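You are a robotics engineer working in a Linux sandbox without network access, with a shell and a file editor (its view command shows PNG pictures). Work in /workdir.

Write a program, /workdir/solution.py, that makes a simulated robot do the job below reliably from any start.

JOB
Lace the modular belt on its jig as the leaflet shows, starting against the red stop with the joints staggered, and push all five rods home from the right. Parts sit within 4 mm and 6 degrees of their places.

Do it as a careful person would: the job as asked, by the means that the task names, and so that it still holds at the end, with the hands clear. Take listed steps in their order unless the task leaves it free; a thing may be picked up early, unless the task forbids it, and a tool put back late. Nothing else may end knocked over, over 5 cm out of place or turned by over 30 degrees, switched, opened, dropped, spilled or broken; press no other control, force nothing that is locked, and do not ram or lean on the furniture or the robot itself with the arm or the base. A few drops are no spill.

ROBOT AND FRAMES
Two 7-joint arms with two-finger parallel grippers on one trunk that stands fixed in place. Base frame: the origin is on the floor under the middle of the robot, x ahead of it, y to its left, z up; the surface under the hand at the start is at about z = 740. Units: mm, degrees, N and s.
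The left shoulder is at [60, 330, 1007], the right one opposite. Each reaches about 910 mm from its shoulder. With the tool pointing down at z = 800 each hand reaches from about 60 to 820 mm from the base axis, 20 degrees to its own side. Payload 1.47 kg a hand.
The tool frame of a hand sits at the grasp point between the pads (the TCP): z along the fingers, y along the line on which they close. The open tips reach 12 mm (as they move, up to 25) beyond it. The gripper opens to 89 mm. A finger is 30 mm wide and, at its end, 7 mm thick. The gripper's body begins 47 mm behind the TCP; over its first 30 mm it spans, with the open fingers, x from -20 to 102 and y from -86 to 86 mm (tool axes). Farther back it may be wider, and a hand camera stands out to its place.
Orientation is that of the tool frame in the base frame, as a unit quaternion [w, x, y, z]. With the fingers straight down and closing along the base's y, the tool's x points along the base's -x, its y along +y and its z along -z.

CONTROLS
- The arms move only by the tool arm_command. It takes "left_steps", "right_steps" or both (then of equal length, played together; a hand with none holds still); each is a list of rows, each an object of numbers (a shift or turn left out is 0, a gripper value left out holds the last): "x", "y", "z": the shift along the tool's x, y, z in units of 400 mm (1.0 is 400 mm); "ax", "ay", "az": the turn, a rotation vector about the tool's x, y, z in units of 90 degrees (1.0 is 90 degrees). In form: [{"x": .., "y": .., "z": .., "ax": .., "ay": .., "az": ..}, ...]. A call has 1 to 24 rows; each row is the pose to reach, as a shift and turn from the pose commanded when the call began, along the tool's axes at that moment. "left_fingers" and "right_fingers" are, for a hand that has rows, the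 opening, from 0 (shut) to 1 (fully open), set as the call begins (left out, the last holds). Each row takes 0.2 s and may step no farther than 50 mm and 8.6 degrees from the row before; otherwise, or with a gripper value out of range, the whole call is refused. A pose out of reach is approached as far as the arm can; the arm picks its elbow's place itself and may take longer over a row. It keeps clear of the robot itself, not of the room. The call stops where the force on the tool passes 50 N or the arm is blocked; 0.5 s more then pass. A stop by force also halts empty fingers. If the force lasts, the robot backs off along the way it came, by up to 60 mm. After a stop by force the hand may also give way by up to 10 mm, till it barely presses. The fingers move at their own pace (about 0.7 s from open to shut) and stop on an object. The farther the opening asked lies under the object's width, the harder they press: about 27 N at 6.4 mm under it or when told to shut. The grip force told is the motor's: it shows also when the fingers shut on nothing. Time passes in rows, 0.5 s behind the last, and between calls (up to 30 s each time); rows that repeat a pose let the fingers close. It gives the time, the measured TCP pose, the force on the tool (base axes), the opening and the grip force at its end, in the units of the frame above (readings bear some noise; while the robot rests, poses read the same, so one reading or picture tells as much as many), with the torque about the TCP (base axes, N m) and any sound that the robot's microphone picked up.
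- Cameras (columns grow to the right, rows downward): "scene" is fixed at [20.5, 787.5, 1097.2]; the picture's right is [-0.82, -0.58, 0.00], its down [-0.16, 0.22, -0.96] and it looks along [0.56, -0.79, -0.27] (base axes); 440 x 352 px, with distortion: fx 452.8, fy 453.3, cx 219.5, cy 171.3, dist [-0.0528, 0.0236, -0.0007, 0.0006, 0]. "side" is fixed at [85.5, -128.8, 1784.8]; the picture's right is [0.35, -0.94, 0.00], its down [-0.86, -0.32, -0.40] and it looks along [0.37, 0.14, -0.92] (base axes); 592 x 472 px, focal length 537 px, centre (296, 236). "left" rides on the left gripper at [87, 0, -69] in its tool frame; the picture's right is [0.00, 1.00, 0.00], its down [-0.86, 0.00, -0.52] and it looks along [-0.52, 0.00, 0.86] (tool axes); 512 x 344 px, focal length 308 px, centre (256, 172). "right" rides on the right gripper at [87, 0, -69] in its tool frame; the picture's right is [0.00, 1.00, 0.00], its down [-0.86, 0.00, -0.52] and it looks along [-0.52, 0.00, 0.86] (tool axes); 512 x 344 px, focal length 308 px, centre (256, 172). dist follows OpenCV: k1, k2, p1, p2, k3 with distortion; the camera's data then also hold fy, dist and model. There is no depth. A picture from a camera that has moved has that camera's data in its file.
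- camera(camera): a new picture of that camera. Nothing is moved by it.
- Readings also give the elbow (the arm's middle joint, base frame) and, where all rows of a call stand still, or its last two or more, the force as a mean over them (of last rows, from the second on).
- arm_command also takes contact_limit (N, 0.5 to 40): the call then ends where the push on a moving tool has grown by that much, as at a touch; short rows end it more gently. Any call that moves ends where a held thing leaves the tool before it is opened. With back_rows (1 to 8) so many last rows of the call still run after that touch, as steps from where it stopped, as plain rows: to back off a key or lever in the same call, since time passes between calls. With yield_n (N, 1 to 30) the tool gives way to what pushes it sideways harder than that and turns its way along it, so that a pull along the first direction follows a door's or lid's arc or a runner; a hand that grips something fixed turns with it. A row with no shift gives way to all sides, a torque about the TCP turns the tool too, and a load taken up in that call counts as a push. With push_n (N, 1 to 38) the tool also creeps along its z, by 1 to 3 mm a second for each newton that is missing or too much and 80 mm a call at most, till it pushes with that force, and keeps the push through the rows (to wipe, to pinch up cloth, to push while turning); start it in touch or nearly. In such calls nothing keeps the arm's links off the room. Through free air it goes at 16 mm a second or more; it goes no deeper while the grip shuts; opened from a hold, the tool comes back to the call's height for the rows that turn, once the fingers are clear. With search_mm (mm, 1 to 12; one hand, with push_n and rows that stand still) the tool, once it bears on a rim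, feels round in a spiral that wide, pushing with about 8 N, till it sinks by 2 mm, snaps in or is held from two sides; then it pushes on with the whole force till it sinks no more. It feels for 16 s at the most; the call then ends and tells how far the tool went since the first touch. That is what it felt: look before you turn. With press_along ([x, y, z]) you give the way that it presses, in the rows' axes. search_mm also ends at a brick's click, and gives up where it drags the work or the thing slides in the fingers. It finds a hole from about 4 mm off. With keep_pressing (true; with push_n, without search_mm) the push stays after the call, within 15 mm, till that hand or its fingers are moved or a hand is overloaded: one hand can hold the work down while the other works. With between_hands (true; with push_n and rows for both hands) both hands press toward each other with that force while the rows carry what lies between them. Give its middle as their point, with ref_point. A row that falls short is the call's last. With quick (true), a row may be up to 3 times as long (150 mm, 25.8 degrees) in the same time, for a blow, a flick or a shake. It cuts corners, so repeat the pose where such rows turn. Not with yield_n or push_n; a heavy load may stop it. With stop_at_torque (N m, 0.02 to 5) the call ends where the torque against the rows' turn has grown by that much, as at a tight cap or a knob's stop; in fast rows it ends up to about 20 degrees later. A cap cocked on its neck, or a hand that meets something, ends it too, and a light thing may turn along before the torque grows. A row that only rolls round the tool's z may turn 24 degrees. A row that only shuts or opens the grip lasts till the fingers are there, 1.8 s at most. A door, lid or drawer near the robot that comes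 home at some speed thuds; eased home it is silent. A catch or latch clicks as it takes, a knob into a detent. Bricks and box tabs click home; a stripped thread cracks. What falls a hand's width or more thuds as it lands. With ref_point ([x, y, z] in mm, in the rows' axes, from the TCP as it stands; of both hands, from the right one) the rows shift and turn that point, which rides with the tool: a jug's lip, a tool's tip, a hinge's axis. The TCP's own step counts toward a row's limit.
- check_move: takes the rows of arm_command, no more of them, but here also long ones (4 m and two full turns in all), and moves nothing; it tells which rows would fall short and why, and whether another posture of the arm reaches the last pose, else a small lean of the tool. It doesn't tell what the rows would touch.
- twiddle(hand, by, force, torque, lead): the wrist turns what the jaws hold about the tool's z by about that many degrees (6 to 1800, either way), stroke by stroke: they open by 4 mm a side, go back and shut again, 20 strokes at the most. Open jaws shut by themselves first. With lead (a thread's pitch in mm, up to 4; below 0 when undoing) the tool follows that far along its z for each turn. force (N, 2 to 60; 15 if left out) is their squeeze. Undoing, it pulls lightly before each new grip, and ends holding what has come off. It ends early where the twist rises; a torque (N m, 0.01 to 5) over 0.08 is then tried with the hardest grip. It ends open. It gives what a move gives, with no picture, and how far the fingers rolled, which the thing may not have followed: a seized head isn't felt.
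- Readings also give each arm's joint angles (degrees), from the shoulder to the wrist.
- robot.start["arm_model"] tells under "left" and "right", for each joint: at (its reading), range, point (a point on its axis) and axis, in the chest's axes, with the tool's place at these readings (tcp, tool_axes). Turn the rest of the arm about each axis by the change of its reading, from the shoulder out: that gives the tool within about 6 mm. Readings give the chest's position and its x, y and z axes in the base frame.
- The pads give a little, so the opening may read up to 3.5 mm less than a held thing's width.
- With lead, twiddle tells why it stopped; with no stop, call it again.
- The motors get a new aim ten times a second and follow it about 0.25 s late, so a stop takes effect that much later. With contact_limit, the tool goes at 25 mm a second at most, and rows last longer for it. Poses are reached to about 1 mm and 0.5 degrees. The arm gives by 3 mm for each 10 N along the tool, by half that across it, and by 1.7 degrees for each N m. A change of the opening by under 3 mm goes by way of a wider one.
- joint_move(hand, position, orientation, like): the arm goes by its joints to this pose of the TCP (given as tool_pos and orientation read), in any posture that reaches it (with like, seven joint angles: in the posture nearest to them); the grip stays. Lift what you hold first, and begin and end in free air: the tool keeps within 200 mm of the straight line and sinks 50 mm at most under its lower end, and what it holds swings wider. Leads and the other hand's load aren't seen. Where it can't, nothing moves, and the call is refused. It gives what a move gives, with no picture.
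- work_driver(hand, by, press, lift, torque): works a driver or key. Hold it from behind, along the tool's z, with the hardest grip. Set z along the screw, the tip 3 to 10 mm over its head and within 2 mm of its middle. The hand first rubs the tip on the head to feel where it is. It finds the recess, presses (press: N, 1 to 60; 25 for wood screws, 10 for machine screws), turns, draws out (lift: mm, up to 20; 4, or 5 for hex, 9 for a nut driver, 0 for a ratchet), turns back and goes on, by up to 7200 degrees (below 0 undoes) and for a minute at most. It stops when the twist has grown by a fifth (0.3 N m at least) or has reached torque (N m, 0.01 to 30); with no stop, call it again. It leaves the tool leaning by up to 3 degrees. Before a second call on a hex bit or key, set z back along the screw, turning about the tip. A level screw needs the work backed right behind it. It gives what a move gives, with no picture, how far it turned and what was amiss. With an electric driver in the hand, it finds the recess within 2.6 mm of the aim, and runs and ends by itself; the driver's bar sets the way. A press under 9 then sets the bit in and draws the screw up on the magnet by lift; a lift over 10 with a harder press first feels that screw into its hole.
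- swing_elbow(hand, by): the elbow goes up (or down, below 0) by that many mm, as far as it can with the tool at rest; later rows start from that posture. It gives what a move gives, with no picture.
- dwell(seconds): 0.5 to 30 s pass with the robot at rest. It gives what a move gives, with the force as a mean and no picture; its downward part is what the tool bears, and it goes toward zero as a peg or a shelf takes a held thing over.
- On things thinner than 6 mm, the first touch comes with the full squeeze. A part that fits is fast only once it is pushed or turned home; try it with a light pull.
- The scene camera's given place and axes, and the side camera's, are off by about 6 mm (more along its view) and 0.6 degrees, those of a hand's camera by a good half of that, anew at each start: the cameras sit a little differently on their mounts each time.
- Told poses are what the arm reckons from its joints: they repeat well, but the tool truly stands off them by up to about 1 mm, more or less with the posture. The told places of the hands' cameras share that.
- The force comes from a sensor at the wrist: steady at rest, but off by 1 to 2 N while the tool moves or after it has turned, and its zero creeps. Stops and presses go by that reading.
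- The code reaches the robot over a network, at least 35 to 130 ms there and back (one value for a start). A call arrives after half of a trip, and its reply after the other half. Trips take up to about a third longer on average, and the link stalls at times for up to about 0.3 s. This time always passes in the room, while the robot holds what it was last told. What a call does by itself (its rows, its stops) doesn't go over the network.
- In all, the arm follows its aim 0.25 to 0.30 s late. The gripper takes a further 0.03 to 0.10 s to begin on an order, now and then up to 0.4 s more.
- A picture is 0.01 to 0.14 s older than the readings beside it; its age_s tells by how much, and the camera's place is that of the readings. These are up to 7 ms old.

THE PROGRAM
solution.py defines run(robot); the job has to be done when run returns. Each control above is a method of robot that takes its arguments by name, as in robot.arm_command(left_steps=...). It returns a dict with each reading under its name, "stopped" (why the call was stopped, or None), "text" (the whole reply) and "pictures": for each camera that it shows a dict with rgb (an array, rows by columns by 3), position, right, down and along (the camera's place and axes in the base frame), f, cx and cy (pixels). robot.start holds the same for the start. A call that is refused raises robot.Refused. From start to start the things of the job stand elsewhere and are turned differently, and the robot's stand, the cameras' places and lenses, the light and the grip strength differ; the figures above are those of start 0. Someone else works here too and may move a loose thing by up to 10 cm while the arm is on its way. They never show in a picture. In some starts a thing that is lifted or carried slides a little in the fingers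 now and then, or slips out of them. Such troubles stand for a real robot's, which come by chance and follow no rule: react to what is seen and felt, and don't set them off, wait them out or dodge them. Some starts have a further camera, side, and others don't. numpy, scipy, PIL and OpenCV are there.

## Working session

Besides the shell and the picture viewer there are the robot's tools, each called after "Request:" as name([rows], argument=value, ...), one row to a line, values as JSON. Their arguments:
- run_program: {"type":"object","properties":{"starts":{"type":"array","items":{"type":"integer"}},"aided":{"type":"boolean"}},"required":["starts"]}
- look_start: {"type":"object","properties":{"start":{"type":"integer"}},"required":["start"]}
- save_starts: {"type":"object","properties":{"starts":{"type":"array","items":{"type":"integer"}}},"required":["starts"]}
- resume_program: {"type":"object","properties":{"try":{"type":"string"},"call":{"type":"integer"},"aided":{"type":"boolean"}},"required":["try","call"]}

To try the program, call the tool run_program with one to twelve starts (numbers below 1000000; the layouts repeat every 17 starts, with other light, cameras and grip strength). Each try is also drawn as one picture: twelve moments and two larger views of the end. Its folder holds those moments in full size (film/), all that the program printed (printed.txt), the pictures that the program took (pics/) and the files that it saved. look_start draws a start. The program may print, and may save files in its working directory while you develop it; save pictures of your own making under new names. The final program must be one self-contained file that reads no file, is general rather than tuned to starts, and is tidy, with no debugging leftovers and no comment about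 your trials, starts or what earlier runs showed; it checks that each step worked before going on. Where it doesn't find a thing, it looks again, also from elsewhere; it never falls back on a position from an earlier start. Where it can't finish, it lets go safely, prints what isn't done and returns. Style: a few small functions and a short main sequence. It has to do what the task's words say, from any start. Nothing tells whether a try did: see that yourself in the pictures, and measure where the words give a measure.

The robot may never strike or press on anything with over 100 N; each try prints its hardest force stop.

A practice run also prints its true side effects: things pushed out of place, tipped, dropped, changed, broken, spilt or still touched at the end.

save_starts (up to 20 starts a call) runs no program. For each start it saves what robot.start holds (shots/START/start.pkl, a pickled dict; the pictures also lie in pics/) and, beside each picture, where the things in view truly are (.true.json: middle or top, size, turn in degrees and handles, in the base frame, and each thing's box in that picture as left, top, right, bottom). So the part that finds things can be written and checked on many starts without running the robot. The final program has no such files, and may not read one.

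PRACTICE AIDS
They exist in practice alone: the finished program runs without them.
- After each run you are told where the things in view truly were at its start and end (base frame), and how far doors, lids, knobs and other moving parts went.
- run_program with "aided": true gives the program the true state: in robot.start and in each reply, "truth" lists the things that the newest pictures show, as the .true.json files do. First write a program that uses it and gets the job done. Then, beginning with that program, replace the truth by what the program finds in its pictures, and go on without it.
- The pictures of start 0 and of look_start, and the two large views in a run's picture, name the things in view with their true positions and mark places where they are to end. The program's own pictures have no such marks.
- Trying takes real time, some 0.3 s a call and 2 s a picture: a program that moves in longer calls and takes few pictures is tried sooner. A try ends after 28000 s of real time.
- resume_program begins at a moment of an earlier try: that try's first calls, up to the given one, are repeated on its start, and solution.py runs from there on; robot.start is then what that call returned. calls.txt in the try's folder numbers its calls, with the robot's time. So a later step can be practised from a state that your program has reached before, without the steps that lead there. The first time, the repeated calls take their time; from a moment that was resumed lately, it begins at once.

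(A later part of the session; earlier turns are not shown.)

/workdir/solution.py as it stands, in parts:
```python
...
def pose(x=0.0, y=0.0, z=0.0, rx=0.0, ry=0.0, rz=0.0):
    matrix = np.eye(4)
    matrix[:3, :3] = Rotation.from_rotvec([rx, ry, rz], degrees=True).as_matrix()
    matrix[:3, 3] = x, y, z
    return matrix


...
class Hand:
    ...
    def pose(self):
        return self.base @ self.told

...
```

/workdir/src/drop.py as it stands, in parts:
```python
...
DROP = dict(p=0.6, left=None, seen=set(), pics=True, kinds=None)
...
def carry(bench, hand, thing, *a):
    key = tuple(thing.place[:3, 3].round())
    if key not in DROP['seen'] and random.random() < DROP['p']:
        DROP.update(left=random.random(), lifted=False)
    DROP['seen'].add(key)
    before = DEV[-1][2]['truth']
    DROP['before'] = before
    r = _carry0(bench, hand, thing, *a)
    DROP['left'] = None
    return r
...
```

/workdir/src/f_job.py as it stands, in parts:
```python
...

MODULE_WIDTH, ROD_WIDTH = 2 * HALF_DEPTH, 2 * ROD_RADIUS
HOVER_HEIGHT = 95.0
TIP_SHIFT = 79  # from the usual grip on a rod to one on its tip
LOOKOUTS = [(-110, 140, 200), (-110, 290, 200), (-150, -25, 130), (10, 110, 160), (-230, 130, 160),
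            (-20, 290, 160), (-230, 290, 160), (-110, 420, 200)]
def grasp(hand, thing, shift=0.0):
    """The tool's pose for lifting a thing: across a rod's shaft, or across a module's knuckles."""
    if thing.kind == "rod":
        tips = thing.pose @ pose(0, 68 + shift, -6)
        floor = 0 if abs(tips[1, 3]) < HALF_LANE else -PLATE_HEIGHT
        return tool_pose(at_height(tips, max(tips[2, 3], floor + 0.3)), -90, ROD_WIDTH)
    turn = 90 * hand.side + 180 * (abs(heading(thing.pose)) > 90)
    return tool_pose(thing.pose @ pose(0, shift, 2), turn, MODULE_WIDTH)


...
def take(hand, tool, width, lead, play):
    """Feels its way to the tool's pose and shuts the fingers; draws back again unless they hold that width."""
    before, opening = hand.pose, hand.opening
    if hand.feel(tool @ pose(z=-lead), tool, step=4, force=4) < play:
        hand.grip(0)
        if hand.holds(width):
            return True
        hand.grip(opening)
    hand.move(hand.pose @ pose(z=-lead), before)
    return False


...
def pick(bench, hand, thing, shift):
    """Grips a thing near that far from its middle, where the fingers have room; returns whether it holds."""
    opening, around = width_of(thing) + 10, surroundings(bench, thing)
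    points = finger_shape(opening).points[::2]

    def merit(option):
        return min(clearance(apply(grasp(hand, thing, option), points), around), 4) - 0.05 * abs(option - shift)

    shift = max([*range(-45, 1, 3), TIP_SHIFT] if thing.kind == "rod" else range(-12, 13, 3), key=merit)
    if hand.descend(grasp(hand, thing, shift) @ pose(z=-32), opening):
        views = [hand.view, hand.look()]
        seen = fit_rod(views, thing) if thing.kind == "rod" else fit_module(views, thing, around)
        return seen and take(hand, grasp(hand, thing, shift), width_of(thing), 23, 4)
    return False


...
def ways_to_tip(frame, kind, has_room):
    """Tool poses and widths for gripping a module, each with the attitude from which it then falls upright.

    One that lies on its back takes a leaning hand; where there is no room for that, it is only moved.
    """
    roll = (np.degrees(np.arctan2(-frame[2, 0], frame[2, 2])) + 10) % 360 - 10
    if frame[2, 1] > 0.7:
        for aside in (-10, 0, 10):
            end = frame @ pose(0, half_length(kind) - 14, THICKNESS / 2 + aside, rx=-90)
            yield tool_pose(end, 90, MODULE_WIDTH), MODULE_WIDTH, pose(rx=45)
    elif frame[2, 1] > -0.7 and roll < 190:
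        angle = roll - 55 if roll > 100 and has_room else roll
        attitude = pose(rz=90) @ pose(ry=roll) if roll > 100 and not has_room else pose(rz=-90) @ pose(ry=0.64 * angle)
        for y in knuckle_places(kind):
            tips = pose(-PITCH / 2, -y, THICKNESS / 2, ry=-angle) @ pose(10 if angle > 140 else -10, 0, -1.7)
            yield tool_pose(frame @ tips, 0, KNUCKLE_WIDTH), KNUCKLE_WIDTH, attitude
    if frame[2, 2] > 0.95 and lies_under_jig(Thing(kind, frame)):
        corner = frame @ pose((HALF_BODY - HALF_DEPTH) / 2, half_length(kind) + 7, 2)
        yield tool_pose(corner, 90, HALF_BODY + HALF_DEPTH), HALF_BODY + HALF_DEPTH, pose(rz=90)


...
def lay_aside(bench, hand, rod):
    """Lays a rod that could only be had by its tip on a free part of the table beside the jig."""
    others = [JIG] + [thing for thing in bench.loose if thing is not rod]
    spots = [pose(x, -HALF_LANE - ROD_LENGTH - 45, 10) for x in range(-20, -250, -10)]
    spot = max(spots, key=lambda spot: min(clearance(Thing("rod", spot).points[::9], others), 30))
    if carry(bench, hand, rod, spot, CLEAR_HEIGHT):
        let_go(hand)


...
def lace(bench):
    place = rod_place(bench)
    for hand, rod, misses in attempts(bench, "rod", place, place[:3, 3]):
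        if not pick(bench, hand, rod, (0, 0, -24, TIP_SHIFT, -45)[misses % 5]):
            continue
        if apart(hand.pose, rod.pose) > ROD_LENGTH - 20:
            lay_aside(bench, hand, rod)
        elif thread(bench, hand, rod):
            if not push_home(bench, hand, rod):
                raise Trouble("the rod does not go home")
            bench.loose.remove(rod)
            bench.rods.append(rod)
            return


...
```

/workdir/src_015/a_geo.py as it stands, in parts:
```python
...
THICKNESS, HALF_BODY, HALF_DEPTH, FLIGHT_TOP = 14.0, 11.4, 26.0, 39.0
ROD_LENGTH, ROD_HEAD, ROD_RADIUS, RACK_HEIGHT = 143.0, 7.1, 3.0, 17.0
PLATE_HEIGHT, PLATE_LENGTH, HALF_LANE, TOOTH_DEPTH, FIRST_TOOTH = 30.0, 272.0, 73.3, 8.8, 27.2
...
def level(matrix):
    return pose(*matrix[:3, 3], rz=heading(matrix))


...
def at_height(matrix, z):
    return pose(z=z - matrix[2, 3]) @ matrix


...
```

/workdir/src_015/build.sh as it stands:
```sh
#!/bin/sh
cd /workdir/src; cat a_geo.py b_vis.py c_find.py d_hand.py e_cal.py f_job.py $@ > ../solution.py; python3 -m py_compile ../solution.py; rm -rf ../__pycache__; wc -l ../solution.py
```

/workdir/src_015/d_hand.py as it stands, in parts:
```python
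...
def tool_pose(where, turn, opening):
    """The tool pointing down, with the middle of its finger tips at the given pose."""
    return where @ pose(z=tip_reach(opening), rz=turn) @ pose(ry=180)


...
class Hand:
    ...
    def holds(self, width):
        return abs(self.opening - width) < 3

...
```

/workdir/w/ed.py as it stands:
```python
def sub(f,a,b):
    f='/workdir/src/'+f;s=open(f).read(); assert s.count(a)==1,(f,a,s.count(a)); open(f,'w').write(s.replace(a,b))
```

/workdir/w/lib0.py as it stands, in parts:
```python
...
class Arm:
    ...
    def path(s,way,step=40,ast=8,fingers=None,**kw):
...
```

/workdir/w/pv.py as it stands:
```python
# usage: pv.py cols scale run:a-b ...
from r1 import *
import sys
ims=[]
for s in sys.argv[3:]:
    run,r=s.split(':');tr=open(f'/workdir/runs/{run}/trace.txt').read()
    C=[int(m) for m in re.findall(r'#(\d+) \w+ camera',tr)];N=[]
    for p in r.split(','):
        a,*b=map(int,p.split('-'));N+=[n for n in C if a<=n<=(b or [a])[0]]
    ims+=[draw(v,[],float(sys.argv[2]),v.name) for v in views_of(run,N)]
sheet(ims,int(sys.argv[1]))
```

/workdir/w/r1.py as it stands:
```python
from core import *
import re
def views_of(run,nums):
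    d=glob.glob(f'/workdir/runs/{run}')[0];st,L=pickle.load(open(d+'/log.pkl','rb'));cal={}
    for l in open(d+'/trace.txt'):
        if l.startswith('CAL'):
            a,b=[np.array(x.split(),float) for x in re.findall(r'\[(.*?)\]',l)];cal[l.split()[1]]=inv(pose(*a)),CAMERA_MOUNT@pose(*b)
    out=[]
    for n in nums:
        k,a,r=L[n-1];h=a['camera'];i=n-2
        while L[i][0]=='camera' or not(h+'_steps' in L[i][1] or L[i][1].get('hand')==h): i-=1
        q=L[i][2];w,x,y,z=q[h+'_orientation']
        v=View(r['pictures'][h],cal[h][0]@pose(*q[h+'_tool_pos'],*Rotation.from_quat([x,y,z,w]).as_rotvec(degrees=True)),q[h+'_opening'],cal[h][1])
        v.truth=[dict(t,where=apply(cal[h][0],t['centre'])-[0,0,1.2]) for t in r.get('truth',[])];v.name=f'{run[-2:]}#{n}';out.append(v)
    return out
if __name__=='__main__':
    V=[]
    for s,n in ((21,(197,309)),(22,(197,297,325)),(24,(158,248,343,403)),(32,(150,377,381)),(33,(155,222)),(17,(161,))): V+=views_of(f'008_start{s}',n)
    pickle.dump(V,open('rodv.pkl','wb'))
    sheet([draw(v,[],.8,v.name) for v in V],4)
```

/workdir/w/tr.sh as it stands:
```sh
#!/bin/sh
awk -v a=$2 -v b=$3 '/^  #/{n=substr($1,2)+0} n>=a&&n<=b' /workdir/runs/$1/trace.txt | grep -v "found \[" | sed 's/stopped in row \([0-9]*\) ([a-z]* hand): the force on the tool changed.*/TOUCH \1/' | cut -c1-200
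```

View /workdir/w/m.png

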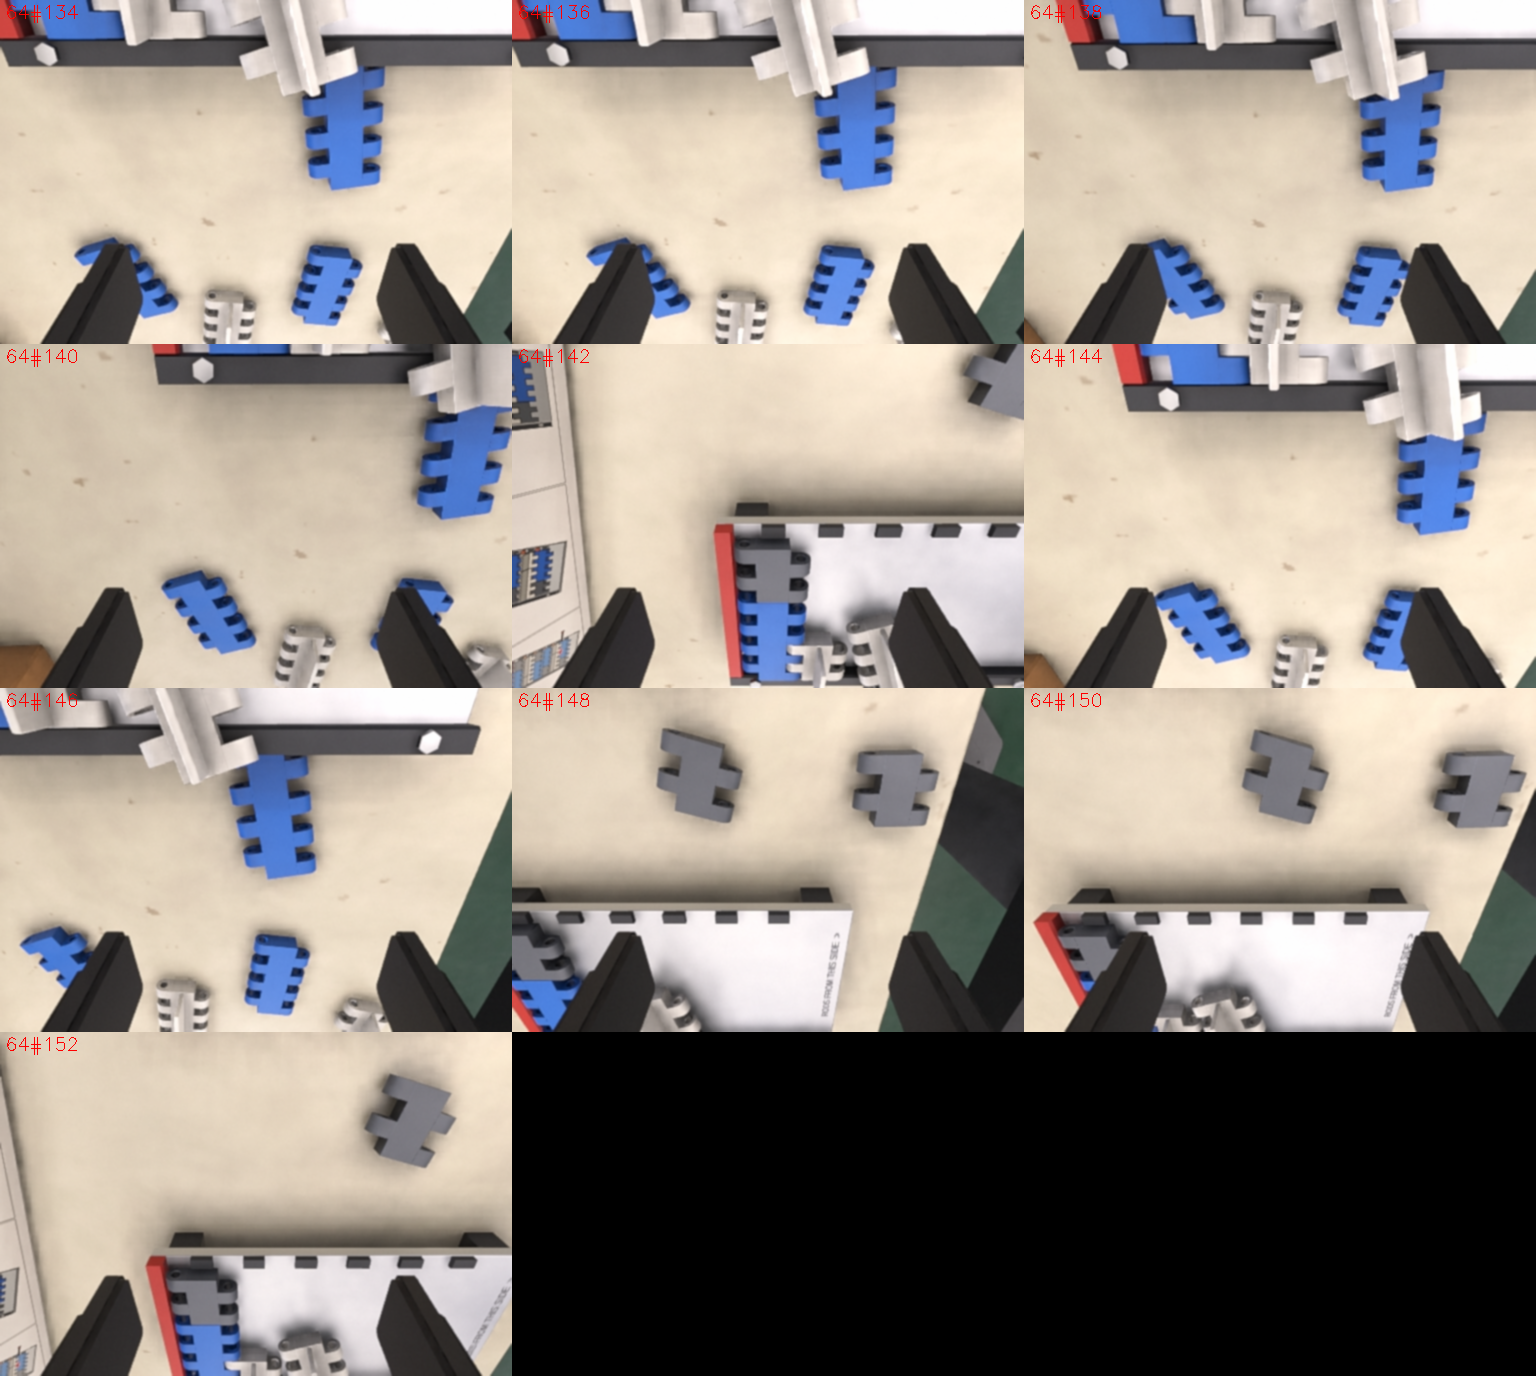

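```bash
cd /workdir/w; python3 pv.py 3 0.8 017_start65:62-66,84-88; python3 - <<'EOF'
import sys; sys.path.insert(0,'/workdir')
from solution import *
for c in ([-185.84,116.9,-3.85,22.02,-92.8,-57.06],[-185.84,116.9,-3.85,-98.75,-23.43,81.06]):
    print(pose(*c).round(2))
EOF
rm -f trace.txt
```

```text
[[  -0.31    0.25   -0.92 -185.84]
 [  -0.7     0.59    0.4   116.9 ]
 [   0.64    0.77   -0.     -3.85]
 [   0.      0.      0.      1.  ]]
[[   0.31   -0.25   -0.92 -185.84]
 [   0.7    -0.59    0.4   116.9 ]
 [  -0.64   -0.77   -0.     -3.85]
 [   0.      0.      0.      1.  ]]
```

View /workdir/w/m.png

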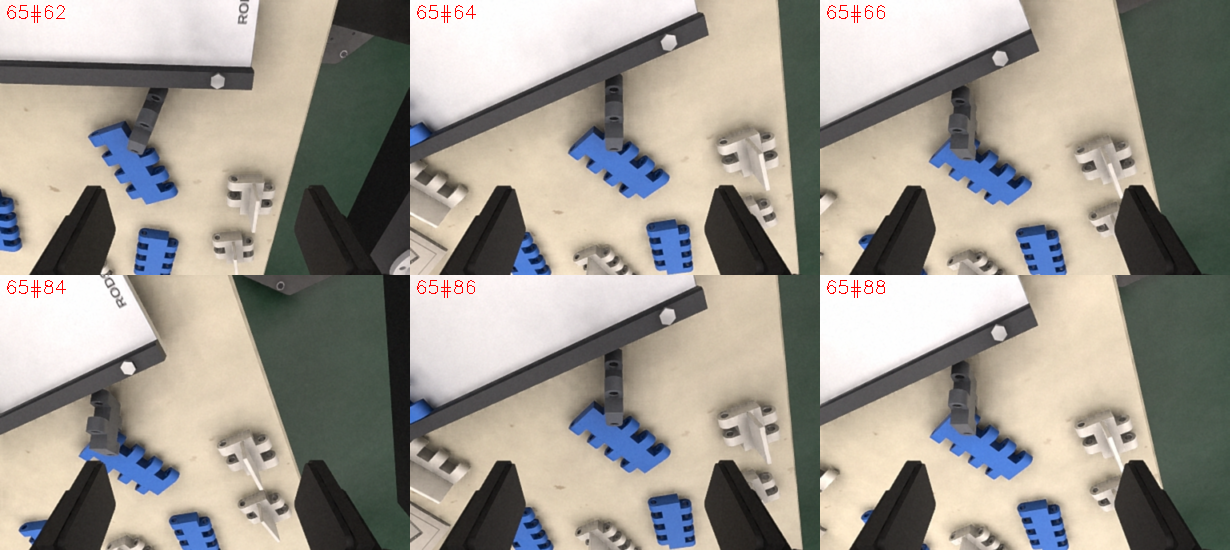

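```bash
cd /workdir/w; ./tr.sh 017_start60 386 430 | cut -c1-150 | grep -v "rods \["; python3 pv.py 3 0.8 017_start60:387-391,412-417 017_start67:356-360; for r in 0; do python3 seq.py 0 | grep -o "^  [a-z]*:.*" | grep '!slip' | awk '{k=$1; n=gsub(/!slip/,""); c[k]+=n} END{for(k in c)print k,c[k]}'; done
```

```text
  #386 approach 737.5 r [430.5, -214.5, 856.0] F [0.1, 0.1, -0.1] o 88.8
  #387 approach camera right
APPROACH right rod [-158.65 -303.44  -13.      0.      0.     -2.94] m0.00
  #388 pick 739.7 r [486.5, -176.1, 856.0] F [0.2, 0.2, -0.4] o 15.5
  #389 pick 742.5 r [486.4, -176.2, 806.9] F [-0.1, -0.4, 0.2] o 15.5
  #390 pick camera right
  #391 take 746.0 r [491.8, -177.0, 767.1] F [-0.1, -0.3, 0.5] o 15.5 TOUCH 13
  #392 take 747.4 r [491.8, -176.4, 767.8] F [-0.3, 0.5, 1.8] o 0.0
  #393 take 748.5 r [491.8, -176.4, 767.4] F [-0.9, -0.2, 1.1] o 14.7
  #394 take 749.9 r [487.1, -176.3, 807.3] F [-0.1, 0.0, 0.0] o 14.7
PICK False rod [-161.8  -304.8    -3.51   -9.63    0.53   -6.06] m0.92
  #395 approach 751.7 r [432.4, -214.0, 847.7] F [-0.1, 0.2, 0.0] o 88.8
  #396 approach camera right
APPROACH right rod [-161.11 -301.63  -13.      0.      0.     -3.31] m0.00
  #397 pick 754.1 r [485.1, -174.5, 847.7] F [-0.3, 0.2, -0.1] o 16.4
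  #398 pick 756.7 r [484.6, -173.5, 807.4] F [-0.1, 0.1, 0.3] o 16.4
  #399 pick camera right
  #400 take 760.3 r [489.6, -176.9, 767.3] F [-0.6, 0.0, 0.7] o 16.4 TOUCH 13
  #401 take 761.5 r [489.8, -176.4, 767.9] F [-0.3, 0.5, 2.4] o 0.0
  #402 take 762.8 r [489.6, -176.6, 767.3] F [-0.2, -0.3, 0.9] o 16.0
  #403 take 764.2 r [485.6, -173.7, 807.4] F [-0.1, -0.1, 0.0] o 16.0
PICK False rod [-164.2  -304.68   -3.68   -9.39    0.39   -6.28] m0.92
  #404 approach 766.0 r [430.3, -214.4, 847.9] F [0.1, 0.1, -0.2] o 88.8
  #405 approach camera right
APPROACH right rod [-152.36 -302.57  -13.      0.      0.     -1.68] m0.00
  #406 pick 768.8 r [486.9, -277.8, 847.6] F [-0.1, 0.0, -0.2] o 15.5
  #407 pick 771.3 r [486.8, -277.8, 807.6] F [0.0, 0.0, 0.2] o 15.5
  #408 pick camera right
  #409 take 773.9 r [486.1, -277.7, 783.8] F [-0.3, -0.1, 0.4] o 15.5 TOUCH 9
  #410 take 775.3 r [487.3, -277.8, 808.2] F [0.0, 0.3, -0.1] o 15.5
PICK False rod [-156.15 -305.58   -3.08   -9.69    0.46   -5.24] m0.96
  #411 approach 777.3 r [436.5, -215.7, 847.1] F [0.0, 0.0, 0.0] o 88.4
  #412 approach camera right
APPROACH right rod [-152.58 -302.22  -13.      0.      0.     -1.91] m0.00
  #413 pick 779.8 r [490.3, -174.7, 846.5] F [-0.1, 0.1, 0.0] o 16.0
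  #414 pick 782.1 r [489.6, -175.5, 807.0] F [0.2, 0.1, 0.0] o 16.0
  #415 pick camera right
  #416 take 785.7 r [495.2, -177.5, 767.4] F [-0.2, -0.5, 0.9] o 16.0 TOUCH 13
  #417 take 786.9 r [495.4, -177.1, 768.0] F [0.2, 0.3, 1.8] o 0.0
  #418 take 788.2 r [495.0, -177.2, 767.4] F [0.4, -0.3, 1.3] o 16.0
  #419 take 789.6 r [489.6, -175.7, 807.2] F [-0.2, -0.1, 0.0] o 16.0
PICK False rod [-155.89 -305.7    -3.67   -9.68    0.38   -5.2 ] m0.91
  #420 approach 791.4 r [436.2, -215.8, 846.9] F [0.0, 0.0, 0.2] o 88.8
  #421 approach camera right
APPROACH right rod [-161.13 -301.65  -13.      0.      0.     -3.35] m0.00
  #422 pick 794.2 r [478.3, -294.9, 847.6] F [-0.1, -0.1, 0.1] o 16.4
  #423 pick 796.6 r [478.4, -295.2, 806.9] F [0.0, -0.1, -0.1] o 16.4
  #424 pick camera right
  #425 take 799.1 r [477.4, -295.1, 787.3] F [0.0, -0.5, 0.7] o 16.4 TOUCH 8
  #426 take 800.5 r [478.3, -295.4, 807.2] F [0.2, 0.0, 0.0] o 16.4
PICK False rod [-164.37 -304.95   -3.31   -9.94    0.57   -6.49] m0.92
  #427 approach 802.5 r [429.8, -213.8, 846.3] F [0.2, -0.1, -0.1] o 88.8
  #428 approach camera right
APPROACH right rod [-160.5  -301.6   -13.      0.      0.     -3.11] m0.00
  #429 pick 805.1 r [484.5, -174.6, 845.8] F [-0.2, 0.0, 0.0] o 15.5
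  #430 pick 807.4 r [484.3, -174.3, 806.8] F [0.4, 0.3, 0.1] o 15.5Traceback (most recent call last):
  File "/workdir/w/seq.py", line 6, in <module>
    for l in open(d+'/trace.txt').read().split('\n'):
             ~~~~^^^^^^^^^^^^^^^^
FileNotFoundError: [Errno 2] No such file or directory: '/workdir/runs/002_start0/trace.txt'
```

View /workdir/w/m.png

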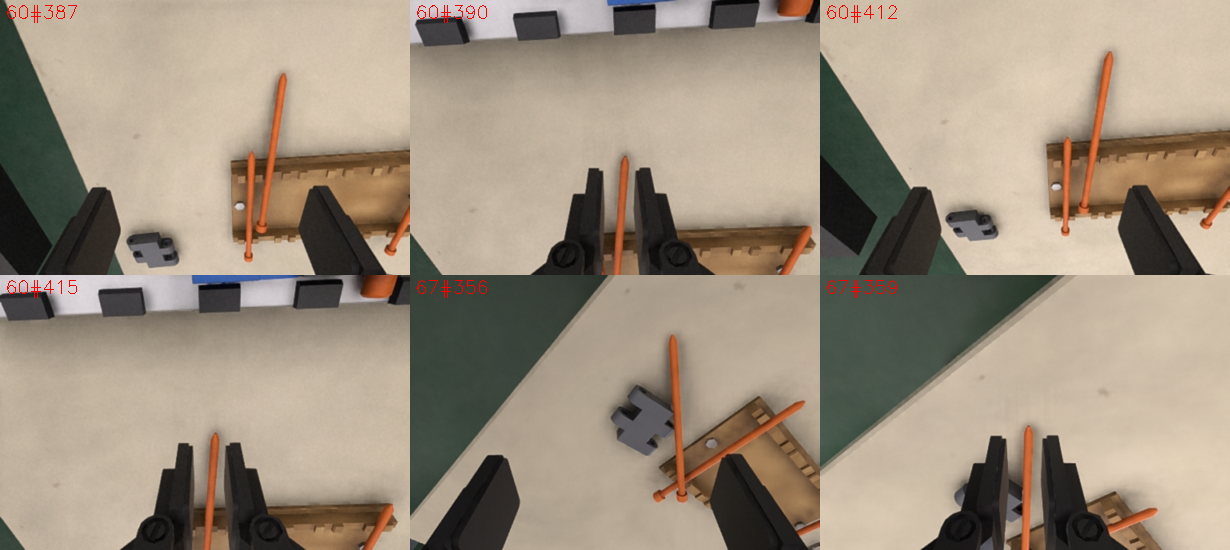

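```bash
cd /workdir/w; python3 - <<'EOF'
from ed import sub
sub('f_job.py', '''        floor = 0 if abs(tips[1, 3]) < HALF_LANE else -PLATE_HEIGHT
        return tool_pose(at_height(tips, max(tips[2, 3], floor + 0.3)), -90, ROD_WIDTH)
''', '''        lowest = 0.3 if abs(tips[1, 3]) < HALF_LANE else 0.3 - PLATE_HEIGHT
        return tool_pose(tips if tips[2, 3] > lowest else at_height(level(tips), lowest), -90, ROD_WIDTH)
''')
sub('f_job.py', '''MODULE_WIDTH, ROD_WIDTH = 2 * HALF_DEPTH, 2 * ROD_RADIUS
HOVER_HEIGHT = 95.0
TIP_SHIFT = 79  # from the usual grip on a rod to one on its tip
''', '''MODULE_WIDTH, CORNER_WIDTH, ROD_WIDTH = 2 * HALF_DEPTH, HALF_BODY + HALF_DEPTH, 2 * ROD_RADIUS
HOVER_HEIGHT = 95.0
''')
sub('f_job.py', '''    shift = max([*range(-45, 1, 3), TIP_SHIFT] if thing.kind == "rod" else range(-12, 13, 3), key=merit)
''', '''    shift = max([*range(-45, 1, 3), *range(15, 79, 3)] if thing.kind == "rod" else range(-12, 13, 3), key=merit)
''')
sub('f_job.py', '''(0, 0, -24, TIP_SHIFT, -45)[misses % 5]''', '''(0, 0, 45, -24, 78, -45)[misses % 6]''')
sub('f_job.py', '''> ROD_LENGTH - 20:''', '''> 0.55 * ROD_LENGTH:''')
sub('f_job.py', '''could only be had by its tip on''', '''could only be had by its front half on''')
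sub('f_job.py', '''tool_pose(corner, 90, HALF_BODY + HALF_DEPTH), HALF_BODY + HALF_DEPTH, pose''', '''tool_pose(corner, 90, CORNER_WIDTH), CORNER_WIDTH, pose''')
sub('f_job.py', '''        if hand.holds(width):
            return True
''', '''        if hand.holds(width) or hand.holds(CORNER_WIDTH):
            return True
''')
EOF
for r in 007 008 009 011 014 015 016 017; do python3 seq.py $r 2>/dev/null; done | grep '!slip' | cut -c1-200
```

```text
  lf: A1#86 !slip nocarry A1#95 ok
  lb: A1#356 !slip nocarry A3#370 ok
  sf: A1#96 nocarry L[-187,146,5]t793.0] A2#118 !slip nocarry L[-120,177,-8]t779.0] L[-134,111,-1]t796.0] L[-174,127,-21]t754.0] A2#138 ok
  lb: A2#19 !slip nocarry L[-74,82,19]t795.0] A2#42 notake_ A1#58 nopick A1#65 nopick A1#72 nopick A1#79 nopick A1#86 ok
  sb: A1#266 !slip nocarry L[-163,-153,-21]t754.0] A1#277 ok
  sb: A1#241 !slip nocarry L[-157,-53,11]t790.0] A2#264 notake_ A2#283 notake_
  lf: A2#365 !slip nocarry L[8,136,-8]t779.0] A1#374 ok
  lb: A2#19 !slip nocarry L[-70,34,14]t797.0] A2#41 notake_ A2#60 notake_ A2#79 nopick A1#86 nopick A1#93 nopick A1#100 nopick A1#107 nopick
  lb: A2#16 !slip nocarry L[-70,35,14]t797.0] A2#36 notake_ A2#53 nopick A1#59 nopick A1#65 nopick A1#71 nopick A1#77 nopick A1#83 nopick
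  lb: A2#19 !slip nocarry L[-81,42,15]t798.0] A2#41 notake_ A2#60 notake_ A5#89 notake_
  sb: A1#222 L[-224,15,8]t180 seek1#233 A1#237t179 !slip seek7#260 nocarry TIP A1#263 ok
  sf: A1#87 !slip L[-64,154,-9]t0 seek1#98 A1#100 ok
  sb: A1#51 L[-214,180,-14]t156 seek1#62 A1#64t156 !slip seek1#74 nocarry TIP A1#76t154 TIP A1#89t179 TIP A1#104 noslide noslide noslide
  sb: A1#51 L[-181,205,-7]t180 seek1#62 A1#64t179 TIP A1#77t179 !slip seek1#88 nocarry TIP A1#90t8 ok
  sb: A1#225 !slip L[-158,-116,-21]t0 seek1#236 A1#238 TIP A1#253 ok
  lf: A1#227 !slip seek1#238 L[-1,191,-11]t0 nocarry A1#246 ok
  lb: A1#254 !slip seek1#263 L[-174,176,-22]t0 nocarry A1#271 ok
  sb: A1#574 !slip seek2#586 L[-253,-137,-22]t0 nocarry A1#594 ok
  lb: A1#230 !slip seek1#240 L[-185,141,-21]t0 nocarry A1#248 ok
  sb: A1#278 seek1#290 L[-193,-121,-23]t0 nocarry A1#298 nopick A1#311 !slip seek1#321 L[-175,-175,-23]t0 nocarry TIP A1#329 ok
  lf: A1#177 seek1#191 L[-116,44,27]t8 nocarry A1#199t8 !slip seek1#210 L[-116,47,28]t9 nocarry A1#218t9 !slip seek1#229 L[-116,47,28]t9 nocarry A1#237t9 !slip seek1#248 L[-117,46,28]t9 nocarry A1#256
  sb: A1#666 seek1#678 L[-253,-218,-22]t0 nocarry A1#686 !slip seek1#696 L[-265,-144,-22]t0 nocarry A1#704 ok
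  lb: A2#17 !slip seek1#27 L[-97,138,-22]t0 nocarry A1#29 ok
  lf: A1#134 seek1#146 L[-100,129,11]t29 nocarry A1#148t29 !slip seek8#172 L[-112,45,27]t8 nocarry A6#188t8 nopick A1#195t8 TIP A1#210 ok
  lb: A1#446 !slip seek1#457 L[7,270,-21]t0 nocarry A1#459 ok
  lb: A1#291 seek1#303 L[-185,118,1]t30 nocarry A1#305t30 !slip seek1#314 L[-196,128,-1]t26 nocarry A1#316t26 ok
  lf: A1#130 !slip seek1#141 L[-43,141,-10]t0 nocarry A1#143 ok
  lb: A1#261 notake_ A1#277 nopick A1#284 nopick A1#291 TIP A1#306t23 TIP A1#322t23 TIP A1#338t24 TIP A1#354t23 !slip seek1#366 L[-212,-44,15]t22 nocarry TIP A1#368t22 TIP A1#384t22 TIP A1#400t22 TIP 
  sb: A1#228 L[-201,-95,73]t34 A2#239 !slip seek1#253 L[-195,-149,-23]t0 nocarry TIP A1#255 ok
  sb: A1#311 !slip seek1#322 L[-197,29,8]t0 nocarry A1#325 ok
  lb: A1#598 !slip seek2#611 L[-257,139,-22]t0 nocarry A1#613 ok
  lb: A2#385 !slip seek1#395 L[-167,300,-22]t0 nocarry A1#397 !slip seek1#408 L[-182,229,-22]t0 nocarry A1#410 !slip seek1#420 L[-172,229,-22]t0 nocarry A1#422 ok
  lb: A1#234 !slip nocarry A1#246 ok
  sf: A1#68 !slip nocarry A1#81 ok
  lb: A2#16 !slip nocarry A1#29 ok
  sf: A1#101 !slip L[-219,179,-9]t0 nocarry A1#114 ok
  sb: A1#56 !slip L[-127,4,7]t0 nocarry A1#69 ok
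  sf: A2#84 L[-218,142,-8]t0 nocarry A1#99 nopick A1#106 nopick A1#113 !slip L[-190,-12,22]t0 nocarry TIP A1#128 ok
```

```bash
cd /workdir/w; python3 - <<'EOF'
from ed import sub
sub('drop.py', "random.random() < DROP['p']", "random.random() < (0.3 if thing.kind == 'rod' else 0.95)")
sub('f_job.py', '''    """Feels its way to the tool's pose and shuts the fingers; draws back again unless they hold that width."""
''', '''    """Feels its way to the tool's pose and shuts the fingers; draws back unless they hold that width or a corner."""
''')
EOF
cd ../src; ./build.sh dev.py drop.py; awk 'length>120' a_* b_* c_* d_h* e_* f_*
```

```text
1361 ../solution.py
```

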